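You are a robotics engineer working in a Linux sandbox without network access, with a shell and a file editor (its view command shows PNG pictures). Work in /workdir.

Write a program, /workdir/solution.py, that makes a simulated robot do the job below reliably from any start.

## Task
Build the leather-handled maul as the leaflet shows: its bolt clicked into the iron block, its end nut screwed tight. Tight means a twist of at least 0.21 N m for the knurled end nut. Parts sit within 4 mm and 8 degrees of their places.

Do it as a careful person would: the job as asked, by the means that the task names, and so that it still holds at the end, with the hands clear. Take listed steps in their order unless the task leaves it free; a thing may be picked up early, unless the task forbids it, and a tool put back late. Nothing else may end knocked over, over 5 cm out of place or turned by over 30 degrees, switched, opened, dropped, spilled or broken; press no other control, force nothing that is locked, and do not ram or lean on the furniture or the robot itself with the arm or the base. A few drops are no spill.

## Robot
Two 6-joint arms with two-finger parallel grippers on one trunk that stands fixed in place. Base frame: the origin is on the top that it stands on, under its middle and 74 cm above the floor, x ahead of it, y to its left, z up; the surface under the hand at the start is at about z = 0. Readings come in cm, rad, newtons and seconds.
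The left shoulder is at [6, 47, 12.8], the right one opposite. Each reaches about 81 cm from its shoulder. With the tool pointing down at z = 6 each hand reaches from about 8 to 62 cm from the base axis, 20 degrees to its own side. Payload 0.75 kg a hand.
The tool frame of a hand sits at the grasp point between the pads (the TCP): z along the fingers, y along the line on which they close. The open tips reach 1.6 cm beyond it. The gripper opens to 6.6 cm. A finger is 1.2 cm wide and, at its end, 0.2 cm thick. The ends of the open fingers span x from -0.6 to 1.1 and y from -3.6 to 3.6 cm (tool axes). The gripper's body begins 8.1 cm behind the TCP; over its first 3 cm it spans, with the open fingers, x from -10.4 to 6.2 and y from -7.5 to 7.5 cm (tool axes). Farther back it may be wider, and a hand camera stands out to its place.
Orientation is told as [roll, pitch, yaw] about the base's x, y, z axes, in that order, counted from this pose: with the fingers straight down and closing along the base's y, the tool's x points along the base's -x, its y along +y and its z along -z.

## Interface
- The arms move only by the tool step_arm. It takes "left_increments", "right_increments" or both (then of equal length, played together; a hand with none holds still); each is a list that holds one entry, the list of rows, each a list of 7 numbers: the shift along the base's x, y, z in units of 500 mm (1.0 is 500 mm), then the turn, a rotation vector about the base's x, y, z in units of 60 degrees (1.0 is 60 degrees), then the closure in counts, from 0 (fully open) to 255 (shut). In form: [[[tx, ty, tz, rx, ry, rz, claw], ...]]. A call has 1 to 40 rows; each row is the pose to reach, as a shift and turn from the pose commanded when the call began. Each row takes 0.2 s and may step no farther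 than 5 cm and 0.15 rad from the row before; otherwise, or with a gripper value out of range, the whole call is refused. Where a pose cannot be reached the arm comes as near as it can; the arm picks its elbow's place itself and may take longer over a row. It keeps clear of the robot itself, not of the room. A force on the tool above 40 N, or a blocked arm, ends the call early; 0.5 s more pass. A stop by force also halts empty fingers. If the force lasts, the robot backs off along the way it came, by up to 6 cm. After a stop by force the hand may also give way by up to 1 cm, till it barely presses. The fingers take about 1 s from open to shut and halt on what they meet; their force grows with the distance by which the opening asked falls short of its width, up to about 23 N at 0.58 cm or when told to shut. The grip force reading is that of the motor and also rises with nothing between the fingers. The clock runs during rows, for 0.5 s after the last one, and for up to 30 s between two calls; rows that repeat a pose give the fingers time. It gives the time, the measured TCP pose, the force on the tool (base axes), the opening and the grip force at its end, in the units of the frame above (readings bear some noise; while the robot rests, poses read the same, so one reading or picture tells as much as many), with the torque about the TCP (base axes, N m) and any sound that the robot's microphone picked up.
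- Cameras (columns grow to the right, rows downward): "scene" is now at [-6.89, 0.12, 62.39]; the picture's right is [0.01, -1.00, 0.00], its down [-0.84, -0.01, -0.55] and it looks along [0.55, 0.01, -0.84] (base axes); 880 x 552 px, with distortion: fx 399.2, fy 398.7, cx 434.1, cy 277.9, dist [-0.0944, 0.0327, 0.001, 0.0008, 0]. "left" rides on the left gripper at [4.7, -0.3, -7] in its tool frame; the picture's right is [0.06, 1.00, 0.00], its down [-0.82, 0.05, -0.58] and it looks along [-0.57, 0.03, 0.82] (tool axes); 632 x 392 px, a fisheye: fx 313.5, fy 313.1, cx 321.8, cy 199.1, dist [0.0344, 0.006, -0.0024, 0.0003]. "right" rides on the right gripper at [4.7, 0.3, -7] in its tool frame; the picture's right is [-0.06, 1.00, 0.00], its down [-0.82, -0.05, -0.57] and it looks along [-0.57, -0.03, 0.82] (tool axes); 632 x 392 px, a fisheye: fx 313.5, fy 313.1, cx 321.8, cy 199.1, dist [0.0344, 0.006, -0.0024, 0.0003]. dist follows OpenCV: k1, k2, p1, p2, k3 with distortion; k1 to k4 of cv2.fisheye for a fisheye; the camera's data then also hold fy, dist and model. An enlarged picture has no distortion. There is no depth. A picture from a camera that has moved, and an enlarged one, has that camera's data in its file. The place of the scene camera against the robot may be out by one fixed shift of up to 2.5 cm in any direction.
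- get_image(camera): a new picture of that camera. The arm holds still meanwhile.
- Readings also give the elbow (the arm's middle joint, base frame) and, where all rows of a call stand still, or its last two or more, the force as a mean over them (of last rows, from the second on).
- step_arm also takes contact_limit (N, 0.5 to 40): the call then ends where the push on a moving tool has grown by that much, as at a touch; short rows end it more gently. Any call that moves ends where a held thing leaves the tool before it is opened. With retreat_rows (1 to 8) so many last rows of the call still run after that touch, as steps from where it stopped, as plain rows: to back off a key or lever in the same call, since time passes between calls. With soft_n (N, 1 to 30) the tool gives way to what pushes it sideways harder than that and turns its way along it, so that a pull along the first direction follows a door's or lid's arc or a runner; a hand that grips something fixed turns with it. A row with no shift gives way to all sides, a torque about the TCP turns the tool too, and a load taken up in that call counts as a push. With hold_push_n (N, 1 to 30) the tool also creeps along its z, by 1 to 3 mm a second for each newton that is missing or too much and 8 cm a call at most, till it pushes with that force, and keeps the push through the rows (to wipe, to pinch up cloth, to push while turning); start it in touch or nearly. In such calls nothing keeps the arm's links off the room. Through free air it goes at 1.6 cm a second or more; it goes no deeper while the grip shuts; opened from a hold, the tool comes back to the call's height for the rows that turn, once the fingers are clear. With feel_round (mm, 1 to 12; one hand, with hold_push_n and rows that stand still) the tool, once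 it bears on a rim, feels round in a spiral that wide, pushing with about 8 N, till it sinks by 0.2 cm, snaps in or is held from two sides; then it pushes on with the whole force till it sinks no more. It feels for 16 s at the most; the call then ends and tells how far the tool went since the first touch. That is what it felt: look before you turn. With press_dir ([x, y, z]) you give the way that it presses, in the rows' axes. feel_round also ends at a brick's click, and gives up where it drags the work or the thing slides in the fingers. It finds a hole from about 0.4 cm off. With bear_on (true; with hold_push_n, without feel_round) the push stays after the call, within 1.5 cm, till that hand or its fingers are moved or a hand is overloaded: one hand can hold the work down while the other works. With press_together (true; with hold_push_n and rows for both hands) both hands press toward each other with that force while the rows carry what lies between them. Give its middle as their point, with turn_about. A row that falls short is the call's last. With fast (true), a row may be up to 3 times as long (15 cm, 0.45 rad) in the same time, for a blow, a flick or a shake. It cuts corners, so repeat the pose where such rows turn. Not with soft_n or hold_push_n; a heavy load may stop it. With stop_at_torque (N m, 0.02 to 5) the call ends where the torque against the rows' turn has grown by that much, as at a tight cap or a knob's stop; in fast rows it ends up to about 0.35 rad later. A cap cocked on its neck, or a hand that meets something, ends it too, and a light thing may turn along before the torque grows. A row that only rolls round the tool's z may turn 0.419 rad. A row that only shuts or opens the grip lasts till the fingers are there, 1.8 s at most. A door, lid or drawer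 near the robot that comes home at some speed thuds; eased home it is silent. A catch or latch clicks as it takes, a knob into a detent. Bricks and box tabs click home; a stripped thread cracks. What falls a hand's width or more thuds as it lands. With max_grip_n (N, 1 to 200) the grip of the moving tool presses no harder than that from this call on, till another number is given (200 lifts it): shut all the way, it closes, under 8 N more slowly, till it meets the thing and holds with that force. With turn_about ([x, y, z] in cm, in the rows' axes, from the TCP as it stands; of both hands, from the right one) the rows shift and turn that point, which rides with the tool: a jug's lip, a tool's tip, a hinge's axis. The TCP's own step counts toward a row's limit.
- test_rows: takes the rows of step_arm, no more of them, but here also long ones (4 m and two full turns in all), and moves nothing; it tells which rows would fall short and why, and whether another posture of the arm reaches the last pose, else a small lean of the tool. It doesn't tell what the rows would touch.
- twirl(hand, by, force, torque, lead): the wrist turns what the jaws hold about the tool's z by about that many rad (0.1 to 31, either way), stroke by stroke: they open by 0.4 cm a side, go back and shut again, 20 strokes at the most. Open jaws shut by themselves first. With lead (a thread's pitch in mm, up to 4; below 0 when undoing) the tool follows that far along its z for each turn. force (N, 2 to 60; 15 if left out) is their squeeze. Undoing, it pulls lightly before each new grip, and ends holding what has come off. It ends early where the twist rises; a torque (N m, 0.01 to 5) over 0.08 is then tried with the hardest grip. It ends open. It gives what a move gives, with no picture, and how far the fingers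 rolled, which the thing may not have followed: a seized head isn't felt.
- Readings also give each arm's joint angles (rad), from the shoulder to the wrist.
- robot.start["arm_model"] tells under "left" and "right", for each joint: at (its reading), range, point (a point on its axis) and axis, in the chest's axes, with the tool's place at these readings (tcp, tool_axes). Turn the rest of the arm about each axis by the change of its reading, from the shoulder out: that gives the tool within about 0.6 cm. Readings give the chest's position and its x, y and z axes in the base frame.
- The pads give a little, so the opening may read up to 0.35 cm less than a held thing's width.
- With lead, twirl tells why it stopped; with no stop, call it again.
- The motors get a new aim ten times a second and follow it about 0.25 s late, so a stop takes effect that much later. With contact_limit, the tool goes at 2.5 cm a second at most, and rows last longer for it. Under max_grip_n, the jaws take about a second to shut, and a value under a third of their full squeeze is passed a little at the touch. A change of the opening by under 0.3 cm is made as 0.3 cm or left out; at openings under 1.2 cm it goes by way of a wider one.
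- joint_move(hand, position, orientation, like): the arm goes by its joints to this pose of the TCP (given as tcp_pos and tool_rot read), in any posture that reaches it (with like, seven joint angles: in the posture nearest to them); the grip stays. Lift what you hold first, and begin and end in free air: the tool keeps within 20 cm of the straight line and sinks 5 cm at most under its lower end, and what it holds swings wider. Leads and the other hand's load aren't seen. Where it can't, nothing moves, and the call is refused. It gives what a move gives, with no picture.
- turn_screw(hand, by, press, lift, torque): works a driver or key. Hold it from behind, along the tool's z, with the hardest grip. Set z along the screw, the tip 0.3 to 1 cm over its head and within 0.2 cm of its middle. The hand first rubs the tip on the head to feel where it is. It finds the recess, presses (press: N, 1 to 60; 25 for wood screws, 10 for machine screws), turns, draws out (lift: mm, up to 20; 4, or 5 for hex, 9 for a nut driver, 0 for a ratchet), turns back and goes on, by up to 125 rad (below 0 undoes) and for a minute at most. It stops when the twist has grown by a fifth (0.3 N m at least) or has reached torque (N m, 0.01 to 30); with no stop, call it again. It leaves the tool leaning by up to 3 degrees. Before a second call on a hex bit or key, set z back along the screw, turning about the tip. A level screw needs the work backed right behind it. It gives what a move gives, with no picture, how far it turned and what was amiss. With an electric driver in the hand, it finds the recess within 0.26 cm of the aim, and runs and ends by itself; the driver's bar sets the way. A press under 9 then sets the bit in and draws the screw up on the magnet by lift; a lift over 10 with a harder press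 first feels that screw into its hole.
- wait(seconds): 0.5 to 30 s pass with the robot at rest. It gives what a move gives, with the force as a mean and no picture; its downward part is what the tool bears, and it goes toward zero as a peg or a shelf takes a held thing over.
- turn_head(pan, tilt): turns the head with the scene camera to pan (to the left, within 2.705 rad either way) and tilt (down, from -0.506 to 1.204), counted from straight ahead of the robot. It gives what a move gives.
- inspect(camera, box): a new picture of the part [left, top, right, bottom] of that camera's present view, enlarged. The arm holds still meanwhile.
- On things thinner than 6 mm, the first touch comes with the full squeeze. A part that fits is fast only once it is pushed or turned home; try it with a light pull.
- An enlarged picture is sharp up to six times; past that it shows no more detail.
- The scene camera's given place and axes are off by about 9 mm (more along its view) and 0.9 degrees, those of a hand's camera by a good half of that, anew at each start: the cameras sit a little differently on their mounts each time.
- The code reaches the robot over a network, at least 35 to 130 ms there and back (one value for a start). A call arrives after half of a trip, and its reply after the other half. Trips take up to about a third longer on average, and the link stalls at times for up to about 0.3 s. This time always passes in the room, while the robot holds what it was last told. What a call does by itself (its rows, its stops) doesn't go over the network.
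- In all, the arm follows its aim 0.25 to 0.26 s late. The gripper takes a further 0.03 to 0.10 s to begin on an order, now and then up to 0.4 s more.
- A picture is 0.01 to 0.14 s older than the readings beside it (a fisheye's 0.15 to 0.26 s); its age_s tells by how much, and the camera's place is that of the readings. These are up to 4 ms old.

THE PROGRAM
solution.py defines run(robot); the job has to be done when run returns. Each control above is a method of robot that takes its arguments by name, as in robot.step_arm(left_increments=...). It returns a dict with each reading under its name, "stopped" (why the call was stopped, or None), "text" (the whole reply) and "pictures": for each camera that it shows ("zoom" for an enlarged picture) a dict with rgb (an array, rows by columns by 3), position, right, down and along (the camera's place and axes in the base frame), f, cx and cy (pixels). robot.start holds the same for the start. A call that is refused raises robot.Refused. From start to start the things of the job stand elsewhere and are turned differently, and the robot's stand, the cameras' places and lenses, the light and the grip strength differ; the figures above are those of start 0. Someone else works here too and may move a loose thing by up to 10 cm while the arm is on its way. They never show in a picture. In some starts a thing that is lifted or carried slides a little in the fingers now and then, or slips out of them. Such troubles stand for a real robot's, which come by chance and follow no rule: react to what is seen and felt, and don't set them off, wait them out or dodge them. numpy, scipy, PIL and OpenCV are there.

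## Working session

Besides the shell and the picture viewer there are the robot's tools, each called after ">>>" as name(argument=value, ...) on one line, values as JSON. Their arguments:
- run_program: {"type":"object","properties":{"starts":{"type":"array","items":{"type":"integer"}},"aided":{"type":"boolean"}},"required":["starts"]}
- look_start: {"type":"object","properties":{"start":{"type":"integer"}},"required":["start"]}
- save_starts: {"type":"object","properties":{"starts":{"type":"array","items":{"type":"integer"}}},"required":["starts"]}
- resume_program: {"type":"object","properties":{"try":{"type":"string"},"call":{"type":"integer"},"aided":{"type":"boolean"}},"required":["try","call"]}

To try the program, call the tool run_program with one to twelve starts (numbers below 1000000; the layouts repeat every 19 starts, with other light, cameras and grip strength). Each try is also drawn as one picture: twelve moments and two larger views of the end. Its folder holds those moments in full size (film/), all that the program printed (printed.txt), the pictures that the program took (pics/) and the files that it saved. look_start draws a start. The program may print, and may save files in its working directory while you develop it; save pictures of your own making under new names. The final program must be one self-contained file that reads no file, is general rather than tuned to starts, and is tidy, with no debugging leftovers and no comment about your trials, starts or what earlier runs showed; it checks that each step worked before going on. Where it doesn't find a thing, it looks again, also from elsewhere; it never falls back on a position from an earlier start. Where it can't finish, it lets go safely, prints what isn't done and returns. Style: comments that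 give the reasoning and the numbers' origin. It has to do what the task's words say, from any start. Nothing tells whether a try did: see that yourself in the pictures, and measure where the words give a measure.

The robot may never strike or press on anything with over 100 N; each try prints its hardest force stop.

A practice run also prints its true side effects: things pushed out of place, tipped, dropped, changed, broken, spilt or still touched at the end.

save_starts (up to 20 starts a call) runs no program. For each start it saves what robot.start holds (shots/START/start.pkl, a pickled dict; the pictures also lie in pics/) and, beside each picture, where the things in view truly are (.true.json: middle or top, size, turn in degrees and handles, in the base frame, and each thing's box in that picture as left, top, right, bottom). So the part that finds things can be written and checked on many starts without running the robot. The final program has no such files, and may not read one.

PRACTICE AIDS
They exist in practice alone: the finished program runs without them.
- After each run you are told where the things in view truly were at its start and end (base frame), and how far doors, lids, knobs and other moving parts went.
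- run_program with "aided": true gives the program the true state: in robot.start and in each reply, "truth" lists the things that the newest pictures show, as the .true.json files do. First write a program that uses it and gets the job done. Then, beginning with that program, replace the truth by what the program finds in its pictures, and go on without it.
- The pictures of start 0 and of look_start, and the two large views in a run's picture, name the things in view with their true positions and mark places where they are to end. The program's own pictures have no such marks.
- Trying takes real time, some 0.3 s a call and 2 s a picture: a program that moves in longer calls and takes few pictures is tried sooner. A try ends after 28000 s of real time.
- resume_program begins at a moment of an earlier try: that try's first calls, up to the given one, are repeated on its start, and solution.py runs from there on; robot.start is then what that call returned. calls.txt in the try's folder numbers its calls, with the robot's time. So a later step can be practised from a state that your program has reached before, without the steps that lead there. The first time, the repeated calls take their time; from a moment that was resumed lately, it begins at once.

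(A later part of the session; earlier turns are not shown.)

>>> run_program(starts=[54,60,50,62,63,64,65,66], aided=true)

```text
start 54: the program ran to its end; ended at 1945 s after 771 calls; force stops 0; side effects: none; picture: runs/029_start54/film.png
truly, at the start (base frame, cm): iron block middle [31.8, -3.4, 1.8], turned -86.0 degrees; nylon maul head middle [35.1, 16.0, 3.2], turned -90.0 degrees; brass end plate middle [25.8, 30.5, 0.9], turned -90.0 degrees; brass end plate middle [25.8, 22.5, 0.9], turned -90.0 degrees; silver ferrule middle [25.8, 15.0, 1.2], turned -90.0 degrees; steel core weight middle [35.3, 23.0, 3.1], turned -90.0 degrees; tan leather grip ring middle [35.5, -18.0, 1.2], turned -92.0 degrees; black leather grip ring middle [27.0, -17.8, 1.2], turned -92.0 degrees; black leather grip ring middle [35.1, -32.0, 1.2], turned -92.0 degrees; red leather grip ring middle [35.3, -25.0, 1.2], turned -92.0 degrees; tan leather grip ring middle [26.8, -24.8, 1.2], turned -92.0 degrees; brass pommel middle [15.6, -34.0, 0.7], turned -72.0 degrees; long hex bolt middle [35.3, 30.5, 10.6], turned -90.0 degrees; knurled end nut middle [30.9, -38.4, 1.4], turned -92.0 degrees; head parts tray middle [30.3, 23.0, 0.9], turned -90.0 degrees; grip parts tray middle [30.7, -27.9, 0.7], turned -92.0 degrees
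truly, at the end (base frame, cm): iron block middle [31.8, -3.5, 1.8], turned -88.0 degrees; nylon maul head middle [31.8, -3.5, 7.3], turned -119.0 degrees; brass end plate middle [31.8, -3.5, 4.1], turned -145.0 degrees; brass end plate middle [31.8, -3.5, 10.5], turned -55.0 degrees; silver ferrule middle [31.8, -3.5, 11.7], turned -121.0 degrees; steel core weight middle [31.8, -3.5, 7.2], turned -119.0 degrees; tan leather grip ring middle [31.8, -3.5, 13.3], turned -159.0 degrees; black leather grip ring middle [31.8, -3.5, 18.1], turned -100.0 degrees; black leather grip ring middle [31.8, -3.5, 14.9], turned 154.0 degrees; red leather grip ring middle [31.8, -3.5, 16.5], turned -70.0 degrees; tan leather grip ring middle [31.8, -3.5, 19.7], turned -95.0 degrees; brass pommel middle [31.8, -3.5, 21.1], turned 20.0 degrees; long hex bolt middle [31.8, -3.5, 12.4], turned -88.0 degrees; knurled end nut middle [31.8, -3.5, 22.7], turned -9.0 degrees; grip parts tray middle [30.7, -27.8, 0.7], turned -92.0 degrees; head parts tray middle [30.3, 22.9, 0.9], turned -90.0 degrees
Trouble: DROPPED nylon head.
Trouble: DROPPED ferrule.
Trouble: DROPPED black ring.
Trouble: DROPPED tan ring.
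Trouble: the tan ring lay upside down.
Trouble: DROPPED pommel.
Trouble: DROPPED end nut.

start 60: the program ran to its end; ended at 1398 s after 655 calls; force stops 0; side effects: none; picture: runs/029_start60/film.png
truly, at the start (base frame, cm): iron block middle [25.8, 4.4, 1.8], turned 18.0 degrees; nylon maul head middle [25.1, 21.0, 3.2], turned -90.0 degrees; brass end plate middle [15.8, 35.5, 0.9], turned -90.0 degrees; brass end plate middle [15.8, 27.5, 0.9], turned -90.0 degrees; silver ferrule middle [15.8, 20.0, 1.2], turned -90.0 degrees; steel core weight middle [25.3, 28.0, 3.1], turned -90.0 degrees; tan leather grip ring middle [24.8, -11.5, 1.2], turned -90.0 degrees; black leather grip ring middle [16.3, -11.5, 1.2], turned -90.0 degrees; black leather grip ring middle [24.8, -25.5, 1.2], turned -90.0 degrees; red leather grip ring middle [24.8, -18.5, 1.2], turned -90.0 degrees; tan leather grip ring middle [16.3, -18.5, 1.2], turned -90.0 degrees; brass pommel middle [5.9, -26.4, 0.7], turned 68.0 degrees; long hex bolt middle [25.3, 35.5, 10.6], turned -90.0 degrees; knurled end nut middle [20.8, -32.0, 1.4], turned -90.0 degrees; leaflet middle [47.3, 14.1, 13.3], turned -83.0 degrees; head parts tray middle [20.3, 28.0, 0.9], turned -90.0 degrees
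truly, at the end (base frame, cm): iron block middle [25.8, 4.4, 1.8], turned 17.0 degrees; nylon maul head middle [25.8, 4.3, 7.3], turned -110.0 degrees; brass end plate middle [25.8, 4.3, 10.5], turned 68.0 degrees; brass end plate middle [25.9, 4.3, 4.1], turned 157.0 degrees; silver ferrule middle [25.8, 4.3, 11.7], turned 160.0 degrees; steel core weight middle [25.8, 4.3, 7.2], turned -30.0 degrees; tan leather grip ring middle [25.8, 4.5, 19.7], turned -92.0 degrees; black leather grip ring middle [25.9, 4.4, 14.9], turned -100.0 degrees; black leather grip ring middle [25.8, 4.4, 18.1], turned -146.0 degrees; red leather grip ring middle [25.8, 4.4, 16.5], turned -50.0 degrees; tan leather grip ring middle [25.9, 4.4, 13.3], turned -98.0 degrees; brass pommel middle [25.8, 4.4, 21.1], turned 90.0 degrees; long hex bolt middle [25.8, 4.4, 12.4], turned 18.0 degrees; knurled end nut middle [25.8, 4.4, 22.7], turned 44.0 degrees; head parts tray middle [20.3, 28.0, 0.9], turned -90.0 degrees; grip parts tray middle [20.3, -21.5, 0.7], turned -90.0 degrees
Trouble: the ferrule slipped out of the fingers.
Trouble: DROPPED tan ring.
Trouble: DROPPED black ring.
Trouble: DROPPED black ring.

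start 50: the program ran to its end; ended at 1421 s after 640 calls; force stops 0; side effects: none; picture: runs/029_start50/film.png
truly, at the start (base frame, cm): iron block middle [26.7, -7.2, 1.8], turned -81.0 degrees; nylon maul head middle [30.1, 11.0, 3.2], turned -90.0 degrees; brass end plate middle [20.8, 25.5, 0.9], turned -90.0 degrees; brass end plate middle [20.8, 17.5, 0.9], turned -90.0 degrees; silver ferrule middle [20.8, 10.0, 1.2], turned -90.0 degrees; steel core weight middle [30.3, 18.0, 3.1], turned -90.0 degrees; tan leather grip ring middle [30.4, -22.9, 1.2], turned -95.0 degrees; black leather grip ring middle [21.9, -22.1, 1.2], turned -95.0 degrees; black leather grip ring middle [29.1, -36.8, 1.2], turned -95.0 degrees; red leather grip ring middle [29.8, -29.9, 1.2], turned -95.0 degrees; tan leather grip ring middle [21.3, -29.1, 1.2], turned -95.0 degrees; brass pommel middle [20.6, -36.6, 1.1], turned -95.0 degrees; long hex bolt middle [30.3, 25.5, 10.6], turned -90.0 degrees; knurled end nut middle [24.5, -42.9, 1.4], turned -95.0 degrees; leaflet middle [50.3, -14.2, 13.3], turned -91.0 degrees; grip parts tray middle [25.0, -32.4, 0.7], turned -95.0 degrees
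truly, at the end (base frame, cm): iron block middle [26.7, -7.2, 1.8], turned -82.0 degrees; nylon maul head middle [26.8, -7.2, 7.3], turned -114.0 degrees; brass end plate middle [26.8, -7.2, 10.5], turned -128.0 degrees; brass end plate middle [26.7, -7.2, 4.1], turned -30.0 degrees; silver ferrule middle [26.7, -7.2, 11.7], turned -111.0 degrees; steel core weight middle [26.7, -7.2, 7.2], turned -60.0 degrees; tan leather grip ring middle [26.8, -7.2, 13.3], turned -52.0 degrees; black leather grip ring middle [26.7, -7.2, 18.1], turned -86.0 degrees; black leather grip ring middle [26.8, -7.2, 14.9], turned -165.0 degrees; red leather grip ring middle [26.7, -7.2, 16.5], turned -54.0 degrees; tan leather grip ring middle [26.7, -7.2, 19.7], turned -63.0 degrees; brass pommel middle [26.8, -7.2, 21.1], turned 2.0 degrees; long hex bolt middle [26.7, -7.2, 12.4], turned -82.0 degrees; knurled end nut middle [26.7, -7.2, 22.7], turned -132.0 degrees; grip parts tray middle [25.0, -32.5, 0.7], turned -95.0 degrees; head parts tray middle [25.3, 18.0, 0.9], turned -90.0 degrees
Trouble: DROPPED nylon head.
Trouble: DROPPED end plate.
Trouble: DROPPED tan ring.
Trouble: DROPPED pommel.

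start 62: the program ran to its end; ended at 1893 s after 827 calls; force stops 0; side effects: none; picture: runs/029_start62/film.png
truly, at the start (base frame, cm): iron block middle [31.7, -7.0, 1.8], turned 103.0 degrees; nylon maul head middle [30.1, 11.0, 3.2], turned -90.0 degrees; brass end plate middle [20.8, 25.5, 0.9], turned -90.0 degrees; brass end plate middle [20.8, 17.5, 0.9], turned -90.0 degrees; silver ferrule middle [20.8, 10.0, 1.2], turned -90.0 degrees; steel core weight middle [30.3, 18.0, 3.1], turned -90.0 degrees; tan leather grip ring middle [29.2, -21.4, 1.2], turned -93.0 degrees; black leather grip ring middle [20.8, -20.9, 1.2], turned -93.0 degrees; black leather grip ring middle [28.4, -35.4, 1.2], turned -93.0 degrees; red leather grip ring middle [28.8, -28.4, 1.2], turned -93.0 degrees; tan leather grip ring middle [20.3, -27.9, 1.2], turned -93.0 degrees; brass pommel middle [19.9, -35.4, 1.1], turned -93.0 degrees; long hex bolt middle [30.3, 25.5, 10.6], turned -90.0 degrees; knurled end nut middle [24.0, -41.7, 1.4], turned -93.0 degrees; leaflet middle [51.9, 2.8, 13.3], turned -90.0 degrees; head parts tray middle [25.3, 18.0, 0.9], turned -90.0 degrees
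truly, at the end (base frame, cm): iron block middle [31.7, -8.3, 1.8], turned 86.0 degrees; nylon maul head middle [31.6, -8.5, 7.3], turned -126.0 degrees; brass end plate middle [31.6, -8.4, 4.1], turned 59.0 degrees; brass end plate middle [31.7, -8.3, 10.5], turned -124.0 degrees; silver ferrule middle [31.7, -8.3, 11.7], turned -129.0 degrees; steel core weight middle [31.7, -8.4, 7.2], turned -132.0 degrees; tan leather grip ring middle [31.7, -8.3, 13.3], turned -88.0 degrees; black leather grip ring middle [31.6, -8.4, 18.1], turned 26.0 degrees; black leather grip ring middle [31.7, -8.4, 14.9], turned 178.0 degrees; red leather grip ring middle [31.6, -8.3, 16.5], turned -94.0 degrees; tan leather grip ring middle [31.6, -8.4, 19.7], turned 64.0 degrees; brass pommel middle [31.7, -8.3, 21.1], turned -74.0 degrees; long hex bolt middle [31.7, -8.3, 12.4], turned -95.0 degrees; knurled end nut middle [31.7, -8.3, 22.7], turned -7.0 degrees; grip parts tray middle [24.2, -31.2, 0.7], turned -93.0 degrees; head parts tray middle [25.3, 17.9, 0.9], turned -90.0 degrees
Trouble: DROPPED end plate.
Trouble: DROPPED black ring.
Trouble: DROPPED tan ring.
Trouble: DROPPED pommel.
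Trouble: the pommel slipped out of the fingers.
Trouble: DROPPED end nut.
Trouble: the end nut slipped out of the fingers.
Trouble: the nut is not to be seen on the bolt.

start 63: the program ran to its end; ended at 1532 s after 656 calls; force stops 0; side effects: none; picture: runs/029_start63/film.png
truly, at the start (base frame, cm): iron block middle [32.3, -10.6, 1.8], turned 8.0 degrees; nylon maul head middle [30.1, 6.0, 3.2], turned -90.0 degrees; brass end plate middle [20.8, 20.5, 0.9], turned -90.0 degrees; brass end plate middle [20.8, 12.5, 0.9], turned -90.0 degrees; silver ferrule middle [20.8, 5.0, 1.2], turned -90.0 degrees; steel core weight middle [30.3, 13.0, 3.1], turned -90.0 degrees; tan leather grip ring middle [29.8, -26.5, 1.2], turned -90.0 degrees; black leather grip ring middle [21.3, -26.5, 1.2], turned -90.0 degrees; black leather grip ring middle [29.8, -40.5, 1.2], turned -90.0 degrees; red leather grip ring middle [29.8, -33.5, 1.2], turned -90.0 degrees; tan leather grip ring middle [21.3, -33.5, 1.2], turned -90.0 degrees; brass pommel middle [21.3, -41.0, 1.1], turned -90.0 degrees; long hex bolt middle [30.3, 20.5, 10.6], turned -90.0 degrees; knurled end nut middle [25.8, -47.0, 1.4], turned -90.0 degrees; leaflet middle [53.2, -5.5, 13.3], turned -94.0 degrees; head parts tray middle [25.3, 13.0, 0.9], turned -90.0 degrees
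truly, at the end (base frame, cm): iron block middle [32.3, -10.6, 1.8], turned 7.0 degrees; nylon maul head middle [32.2, -10.7, 7.3], turned -104.0 degrees; brass end plate middle [32.3, -10.6, 4.1], turned -107.0 degrees; brass end plate middle [32.3, -10.6, 10.5], turned -104.0 degrees; silver ferrule middle [32.3, -10.6, 11.7], turned -102.0 degrees; steel core weight middle [32.3, -10.6, 7.2], turned -110.0 degrees; tan leather grip ring middle [32.3, -10.6, 13.3], turned -70.0 degrees; black leather grip ring middle [32.3, -10.6, 18.1], turned -87.0 degrees; black leather grip ring middle [32.3, -10.6, 14.9], turned 18.0 degrees; red leather grip ring middle [32.2, -10.6, 16.5], turned -77.0 degrees; tan leather grip ring middle [32.2, -10.6, 19.7], turned -36.0 degrees; brass pommel middle [32.2, -10.6, 21.1], turned 97.0 degrees; long hex bolt middle [32.3, -10.6, 12.4], turned -113.0 degrees; knurled end nut middle [32.3, -10.6, 22.7], turned -146.0 degrees; grip parts tray middle [25.3, -36.5, 0.7], turned -90.0 degrees; head parts tray middle [25.3, 12.9, 0.9], turned -90.0 degrees
Trouble: DROPPED end plate.
Trouble: DROPPED end plate.
Trouble: DROPPED ferrule.
Trouble: DROPPED black ring.
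Trouble: DROPPED end nut.

start 64: the program ran to its end; ended at 1366 s after 344 calls; force stops 0; side effects: none; picture: runs/029_start64/film.png
truly, at the start (base frame, cm): iron block middle [28.5, -6.5, 1.8], turned 156.0 degrees; nylon maul head middle [30.1, 11.0, 3.2], turned -90.0 degrees; brass end plate middle [20.8, 25.5, 0.9], turned -90.0 degrees; brass end plate middle [20.8, 17.5, 0.9], turned -90.0 degrees; silver ferrule middle [20.8, 10.0, 1.2], turned -90.0 degrees; steel core weight middle [30.3, 18.0, 3.1], turned -90.0 degrees; tan leather grip ring middle [30.0, -21.6, 1.2], turned -91.0 degrees; black leather grip ring middle [21.5, -21.4, 1.2], turned -91.0 degrees; black leather grip ring middle [29.7, -35.6, 1.2], turned -91.0 degrees; red leather grip ring middle [29.8, -28.6, 1.2], turned -91.0 degrees; tan leather grip ring middle [21.4, -28.4, 1.2], turned -91.0 degrees; brass pommel middle [21.2, -35.9, 1.1], turned -91.0 degrees; long hex bolt middle [30.3, 25.5, 10.6], turned -90.0 degrees; knurled end nut middle [25.6, -42.0, 1.4], turned -91.0 degrees; head parts tray middle [25.3, 18.0, 0.9], turned -90.0 degrees; leaflet middle [52.2, -6.2, 13.3], turned -88.0 degrees
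truly, at the end (base frame, cm): iron block middle [28.5, -6.5, 1.8], turned 156.0 degrees; nylon maul head middle [29.9, 10.8, 3.2], turned -90.0 degrees; brass end plate middle [28.6, -6.5, 4.1], turned -115.0 degrees; brass end plate middle [20.8, 17.5, 0.9], turned -90.0 degrees; silver ferrule middle [20.8, 10.0, 1.2], turned -90.0 degrees; steel core weight middle [31.9, 14.8, 1.9], turned 59.0 degrees; tan leather grip ring middle [30.0, -21.6, 1.2], turned -91.0 degrees; black leather grip ring middle [21.5, -21.4, 1.2], turned -91.0 degrees; black leather grip ring middle [29.7, -35.6, 1.2], turned -91.0 degrees; red leather grip ring middle [29.8, -28.6, 1.2], turned -91.0 degrees; tan leather grip ring middle [21.4, -28.4, 1.2], turned -91.0 degrees; brass pommel middle [21.2, -35.9, 1.1], turned -91.0 degrees; long hex bolt middle [28.5, -6.5, 12.4], turned -83.0 degrees; knurled end nut middle [25.6, -42.0, 1.4], turned -91.0 degrees; grip parts tray middle [25.3, -31.5, 0.7], turned -91.0 degrees; head parts tray middle [25.3, 18.0, 0.9], turned -90.0 degrees
Trouble: DROPPED core weight.
Trouble: no core weight can be reached.
Trouble: the core weight is not where it seemed to be.
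Trouble: no core weight can be reached.
Trouble: the core weight is not where it seemed to be.
Trouble: the core weight is not where it seemed to be.
Trouble: the core weight is not where it seemed to be.
Trouble: the core weight is not where it was.
FAILED 11

start 65: the program ran to its end; ended at 1674 s after 725 calls; force stops 0; side effects: none; picture: runs/029_start65/film.png
truly, at the start (base frame, cm): iron block middle [28.2, 0.8, 1.8], turned 102.0 degrees; nylon maul head middle [25.1, 16.0, 3.2], turned -90.0 degrees; brass end plate middle [15.8, 30.5, 0.9], turned -90.0 degrees; brass end plate middle [15.8, 22.5, 0.9], turned -90.0 degrees; silver ferrule middle [15.8, 15.0, 1.2], turned -90.0 degrees; steel core weight middle [25.3, 23.0, 3.1], turned -90.0 degrees; tan leather grip ring middle [24.8, -16.5, 1.2], turned -90.0 degrees; black leather grip ring middle [16.3, -16.5, 1.2], turned -90.0 degrees; black leather grip ring middle [24.8, -30.5, 1.2], turned -90.0 degrees; red leather grip ring middle [24.8, -23.5, 1.2], turned -90.0 degrees; tan leather grip ring middle [16.3, -23.5, 1.2], turned -90.0 degrees; brass pommel middle [-0.3, -29.8, 0.7], turned -127.0 degrees; long hex bolt middle [25.3, 30.5, 10.6], turned -90.0 degrees; knurled end nut middle [20.8, -37.0, 1.4], turned -90.0 degrees; leaflet middle [50.0, -14.1, 13.3], turned -91.0 degrees; head parts tray middle [20.3, 23.0, 0.9], turned -90.0 degrees
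truly, at the end (base frame, cm): iron block middle [28.3, 0.9, 1.8], turned 101.0 degrees; nylon maul head middle [28.3, 0.8, 7.3], turned -104.0 degrees; brass end plate middle [28.2, 0.8, 10.5], turned -170.0 degrees; brass end plate middle [28.2, 0.8, 4.1], turned 171.0 degrees; silver ferrule middle [28.3, 0.9, 11.7], turned -98.0 degrees; steel core weight middle [28.2, 0.8, 7.2], turned -55.0 degrees; tan leather grip ring middle [28.3, 0.9, 13.3], turned -77.0 degrees; black leather grip ring middle [28.3, 0.9, 14.9], turned -64.0 degrees; black leather grip ring middle [28.2, 0.9, 18.1], turned -54.0 degrees; red leather grip ring middle [28.2, 0.8, 16.5], turned -47.0 degrees; tan leather grip ring middle [28.2, 0.9, 19.7], turned -84.0 degrees; brass pommel middle [28.3, 0.9, 21.1], turned -103.0 degrees; long hex bolt middle [28.3, 0.9, 12.4], turned -139.0 degrees; knurled end nut middle [28.3, 0.9, 22.7], turned -52.0 degrees; grip parts tray middle [20.3, -26.5, 0.7], turned -90.0 degrees; head parts tray middle [20.3, 23.0, 0.9], turned -90.0 degrees
Trouble: DROPPED end plate.
Trouble: DROPPED tan ring.
Trouble: DROPPED red ring.
Trouble: DROPPED black ring.
Trouble: DROPPED end nut.
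Trouble: the end nut lay upside down.

start 66: the program ran to its end; ended at 1855 s after 743 calls; force stops 0; side effects: none; picture: runs/029_start66/film.png
truly, at the start (base frame, cm): iron block middle [33.2, 7.1, 1.8], turned -2.0 degrees; nylon maul head middle [30.8, 21.0, 3.2], turned -90.0 degrees; brass end plate middle [21.4, 35.5, 0.9], turned -90.0 degrees; brass end plate middle [21.5, 27.5, 0.9], turned -90.0 degrees; silver ferrule middle [21.5, 20.0, 1.2], turned -90.0 degrees; steel core weight middle [31.0, 28.0, 3.1], turned -90.0 degrees; tan leather grip ring middle [31.5, -12.7, 1.2], turned -95.0 degrees; black leather grip ring middle [23.0, -12.1, 1.2], turned -95.0 degrees; black leather grip ring middle [30.4, -26.7, 1.2], turned -95.0 degrees; red leather grip ring middle [30.9, -19.7, 1.2], turned -95.0 degrees; tan leather grip ring middle [22.4, -19.0, 1.2], turned -95.0 degrees; brass pommel middle [21.8, -26.5, 1.1], turned -95.0 degrees; long hex bolt middle [30.9, 35.5, 10.6], turned -90.0 degrees; knurled end nut middle [25.9, -32.9, 1.4], turned -95.0 degrees; head parts tray middle [26.0, 28.0, 0.9], turned -90.0 degrees; leaflet middle [52.3, 2.8, 13.3], turned -93.0 degrees
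truly, at the end (base frame, cm): iron block middle [33.2, 7.1, 1.8], turned -3.0 degrees; nylon maul head middle [33.1, 7.0, 7.3], turned 104.0 degrees; brass end plate middle [33.2, 7.1, 10.5], turned 173.0 degrees; brass end plate middle [33.2, 7.1, 4.1], turned -15.0 degrees; silver ferrule middle [33.2, 7.1, 11.7], turned -103.0 degrees; steel core weight middle [33.2, 7.1, 7.2], turned -45.0 degrees; tan leather grip ring middle [33.2, 7.1, 13.3], turned -52.0 degrees; black leather grip ring middle [33.2, 7.1, 18.1], turned -87.0 degrees; black leather grip ring middle [33.1, 7.1, 14.9], turned -146.0 degrees; red leather grip ring middle [33.2, 7.1, 16.5], turned -56.0 degrees; tan leather grip ring middle [33.2, 7.1, 19.7], turned -74.0 degrees; brass pommel middle [33.1, 7.1, 21.1], turned -107.0 degrees; long hex bolt middle [33.2, 7.1, 12.4], turned -63.0 degrees; knurled end nut middle [33.2, 7.1, 22.7], turned 4.0 degrees; head parts tray middle [26.0, 28.0, 0.9], turned -90.0 degrees; grip parts tray middle [26.1, -22.5, 0.7], turned -95.0 degrees
Trouble: DROPPED core weight.
Trouble: the core weight slipped out of the fingers.
Trouble: DROPPED nylon head.
Trouble: DROPPED end plate.
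Trouble: DROPPED tan ring.
Trouble: DROPPED black ring.
Trouble: DROPPED black ring.
Trouble: DROPPED pommel.
```

```bash
cd /workdir; ls; wc -l src/*; ls runs | tail -20
```

```text
an1.py
an2.py
an3.py
an4.py
an5.py
an6.py
an7.py
an8.py
build.py
dev.py
exp.py
lib.py
nn.sh
ov.py
pics
runs
shapes.py
shots
solution.py
src
src_bak4
src_bak5
src_ctx2
start0
t1.py
t_bolt.py
t_bolt2.py
t_fall.py
t_fall2.py
t_mount.py
t_nut.py
t_plan.py
t_plan2.py
t_plan3.py
t_sv.py
t_sv2.py
t_sv3.py
tmp
tools.py
vis.py
x1.py
x10.py
x2.py
x3.py
x4.py
x5.py
x6.py
x7.py
x8.py
x9.py
xa.py
xd.py
xe.py
    14 src/00_head.py
    90 src/10_geometry.py
   120 src/20_shapes.py
   193 src/30_vision.py
   281 src/40_arm.py
   167 src/50_parts.py
   162 src/55_survey.py
   152 src/60_room.py
   794 src/70_job.py
     9 src/80_run.py
    81 src/90_dev.py
  2063 total
026_start60
026_start61
027_start43
027_start45
027_start46
027_start47
027_start48
027_start49
028_start43
028_start46
028_start48
028_start49
029_start50
029_start54
029_start60
029_start62
029_start63
029_start64
029_start65
029_start66
```

```bash
cd /workdir; cat src/00_head* src/10_geometry* src/20_shapes*
```

```text
"""Builds the leather-handled maul of the leaflet.

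The head finds the block and the parts. Each hand then looks at the block from
several sides, which tells by how much its joint readings are out. The bolt is
pressed into the block till it clicks. One hand takes each part in turn to the
bolt's tip, where its own camera and the other hand's line it up, and slides it
down; the other hand checks that it is in its place. Last, the fingertips run
the nut down and tighten it in strokes, while the wrist feels the twist.

Things are found by fitting their outlines to the edges in enlarged pictures.
After any trouble the hands get clear, all is looked for anew, parts that have
fallen too, and the step is done again.
"""

from copy import copy
from itertools import permutations, product

import cv2
import numpy as np
from scipy.spatial import ConvexHull
from scipy.spatial.transform import Rotation

# ------------------------------------------------------------------ geometry
# Lengths are in cm, angles in rad; a pose is a 4 x 4 matrix.

UP = np.array([0.0, 0.0, 1.0])
FINGERS_DOWN = np.diag([-1.0, 1.0, -1.0])  # tool axes at roll = pitch = yaw = 0


def unit(v):
    return np.asarray(v, float) / np.linalg.norm(v, axis=-1, keepdims=True)


def rotation(vector):
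    return cv2.Rodrigues(np.array(vector, float))[0]


def rotation_vector(matrix):
    return Rotation.from_matrix(matrix).as_rotvec()


def wrap(angle, period=2 * np.pi):
    return (angle + period / 2) % period - period / 2


def frame(place=(0, 0, 0), axes=np.eye(3)):
    u, _, vt = np.linalg.svd(axes)  # readings are rounded: make the axes square
    pose = np.eye(4)
    pose[:3, :3], pose[:3, 3] = u @ vt, place
    return pose


def apply(pose, points):
    return np.asarray(points, float) @ pose[:3, :3].T + pose[:3, 3]


def moved(pose, shift=(0, 0, 0), turn=(0, 0, 0), about=None):
    """The pose turned about a point (its own origin if none), then shifted."""
    about = pose[:3, 3] if about is None else about
    spin = rotation(turn)
    return frame(about + spin @ (pose[:3, 3] - about) + shift, spin @ pose[:3, :3])


def difference(start, end):
    """The shift and the turn, six numbers, that take one pose to another."""
    return np.r_[end[:3, 3] - start[:3, 3], rotation_vector(end[:3, :3] @ start[:3, :3].T)]


def hand_axes(heading, tilt):
    """Jaws level; the fingers lean by `tilt` from straight down toward `heading`."""
    return rotation(heading * UP) @ rotation([0, -tilt, 0]) @ FINGERS_DOWN


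def yaw_of(pose):
    return np.arctan2(pose[1, 0] - pose[0, 1], pose[0, 0] + pose[1, 1])


def heading_of(pose):
    """Of a hand with its jaws level."""
    return np.arctan2(-pose[0, 1], pose[1, 1])


def lean_of(pose):
    return np.arccos(np.clip(pose[2, 2], -1, 1))


def hidden_by(solids, eye, points):
    """Which points lie in or behind any of the convex solids (corner points, margin)."""
    hidden = np.zeros(len(points), bool)
    for corners, margin in solids:
        planes = ConvexHull(corners).equations
        at_eye = planes[:, :3] @ eye + planes[:, 3] - margin
        slope = (points - eye) @ planes[:, :3].T
        crossing = -at_eye / np.where(np.abs(slope) < 1e-9, 1e-9, slope)
        enter = np.where(slope < 0, crossing, 0).max(1)
        leave = np.where(slope >= 0, crossing, 1).min(1)
        hidden |= np.maximum(enter, 0) < np.minimum(leave, 1)
    return hidden


def apply_each(poses, point):
    return poses[..., :3, :3] @ point + poses[..., :3, 3]


# -------------------------------------------------------------------- shapes
# A shape gives its visible edges, as points and tangents in its own frame,
# for an eye in that frame and a spacing of the points.


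class Turned:
    """A turned shape about z; the profile (r, z) runs anticlockwise round its section."""

    def __init__(self, profile, grooves=()):
        self.profile = np.array(profile, float)
        self.grooves = grooves
        self.radius = self.profile[:, 0].max()
        self.bottom, self.height = self.profile[:, 1].min(), self.profile[:, 1].max()

    def raised(self, by):
        return Turned(self.profile + (0, by), np.add(self.grooves, by))

    def corners(self):
        around = np.linspace(0, 2 * np.pi, 20, endpoint=False)
        return np.array([(r * np.cos(a), r * np.sin(a), z) for r, z in self.profile for a in around])

    def edges(self, eye, step):
        sides = np.diff(self.profile, axis=0)
        normals = unit(np.c_[sides[:, 1], -sides[:, 0]])
        distance, bearing = np.hypot(eye[0], eye[1]), np.arctan2(eye[1], eye[0])
        circles = [(self.radius, z, [(1, 0)]) for z in self.grooves]
        for k in range(1, len(self.profile) - 1):
            r, z = self.profile[k]
            upper = z > (self.bottom + self.height) / 2
            in_bore = normals[k - 1:k + 1, 0].min() < -0.1
            if not in_bore or (eye[2] > self.height if upper else eye[2] < self.bottom):
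                circles.append((r, z, normals[k - 1:k + 1]))
        points, tangents = [np.empty((0, 3))], [np.empty((0, 3))]
        for r, z, faces in circles:  # a circle shows where one of its two faces does
            count = max(16, int(2 * np.pi * r / step))
            a = (np.arange(count) + 0.5) * 2 * np.pi / count
            a = a[np.any([out * (distance * np.cos(a) - r) + up * (eye[2] - z) > 0
                          for out, up in faces], axis=0)] + bearing
            points.append(np.c_[r * np.cos(a), r * np.sin(a), np.full(len(a), z)])
            tangents.append(np.c_[-np.sin(a), np.cos(a), 0 * a])
        for (r, z), side, (out, up) in zip(self.profile, sides, normals):  # flanks, where the sight grazes
            count = int(np.hypot(*side) / step)
            grazing = (r - up * (eye[2] - z) / max(out, 1e-6)) / max(distance, 1e-6)
            if out > 0.3 and count >= 2 and abs(grazing) < 1:
                along = (r, z) + np.outer((np.arange(count) + 0.5) / count, side)
                for a in bearing + np.arccos(grazing) * np.array([1, -1]):
                    section = np.array([[np.cos(a), np.sin(a), 0], UP])
                    points.append(along @ section)
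                    tangents.append(np.tile(unit(side) @ section, (count, 1)))
        return np.vstack(points), np.vstack(tangents)


class Lines:
    """Straight edges that always show."""

    def __init__(self, segments):
        self.segments = np.array(segments, float)

    def edges(self, eye, step):
        points, tangents = [], []
        for a, b in self.segments:
            count = max(2, int(np.linalg.norm(b - a) / step))
            points.append(a + np.outer((np.arange(count) + 1) / (count + 1), b - a))
            tangents.append(np.tile(unit(b - a), (count, 1)))
        return np.vstack(points), np.vstack(tangents)


class Prism:
    """A hexagonal prism that stands on z = 0, with a corner on x."""

    def __init__(self, flats, height):
        self.foot, self.height = hexagon(flats, 0).segments, height

    def corners(self):
        return np.vstack([self.foot[:, 0], self.foot[:, 0] + self.height * UP])

    def edges(self, eye, step):
        middles, rise = self.foot.mean(1), self.height * UP
        facing = ((eye - middles) * middles).sum(1) > 0
        upright = [(a, a + rise) for a in self.foot[facing | np.roll(facing, 1), 0]]
        rims = [*self.foot[facing | (eye[2] < 0)], *self.foot[facing | (eye[2] > self.height)] + rise]
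        return Lines(upright + rims).edges(eye, step)


class Group:
    """Shapes in one frame; a solid one hides the edges of those listed before it."""

    def __init__(self, *shapes):
        self.shapes = shapes

    def edges(self, eye, step):
        points, tangents = np.empty((0, 3)), np.empty((0, 3))
        for shape in self.shapes:
            if not isinstance(shape, Lines):
                shown = ~hidden_by([(shape.corners(), -0.01)], eye, points)
                points, tangents = points[shown], tangents[shown]
            new = shape.edges(eye, step)
            points, tangents = np.vstack([points, new[0]]), np.vstack([tangents, new[1]])
        return points, tangents


def bored(outside, bore=0.53, grooves=()):
    """A turned part with a through hole, whose mouths are chamfered by 0.6 mm."""
    top = outside[-1][1]
    return Turned([(bore, 0.07), (bore, 0.06), (bore + 0.06, 0), *outside,
                   (bore + 0.06, top), (bore, top - 0.06), (bore, top - 0.07)], grooves)


def tube(radius, height, chamfer, **options):
    return bored([(radius - chamfer, 0), (radius, chamfer),
                  (radius, height - chamfer), (radius - chamfer, height)], **options)


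def hexagon(flats, z):
    """A hexagon with a corner on x."""
    corners = [(flats / 3 ** 0.5 * np.cos(a), flats / 3 ** 0.5 * np.sin(a), z)
               for a in np.arange(7) * np.pi / 3]
    return Lines(list(zip(corners, corners[1:])))
```

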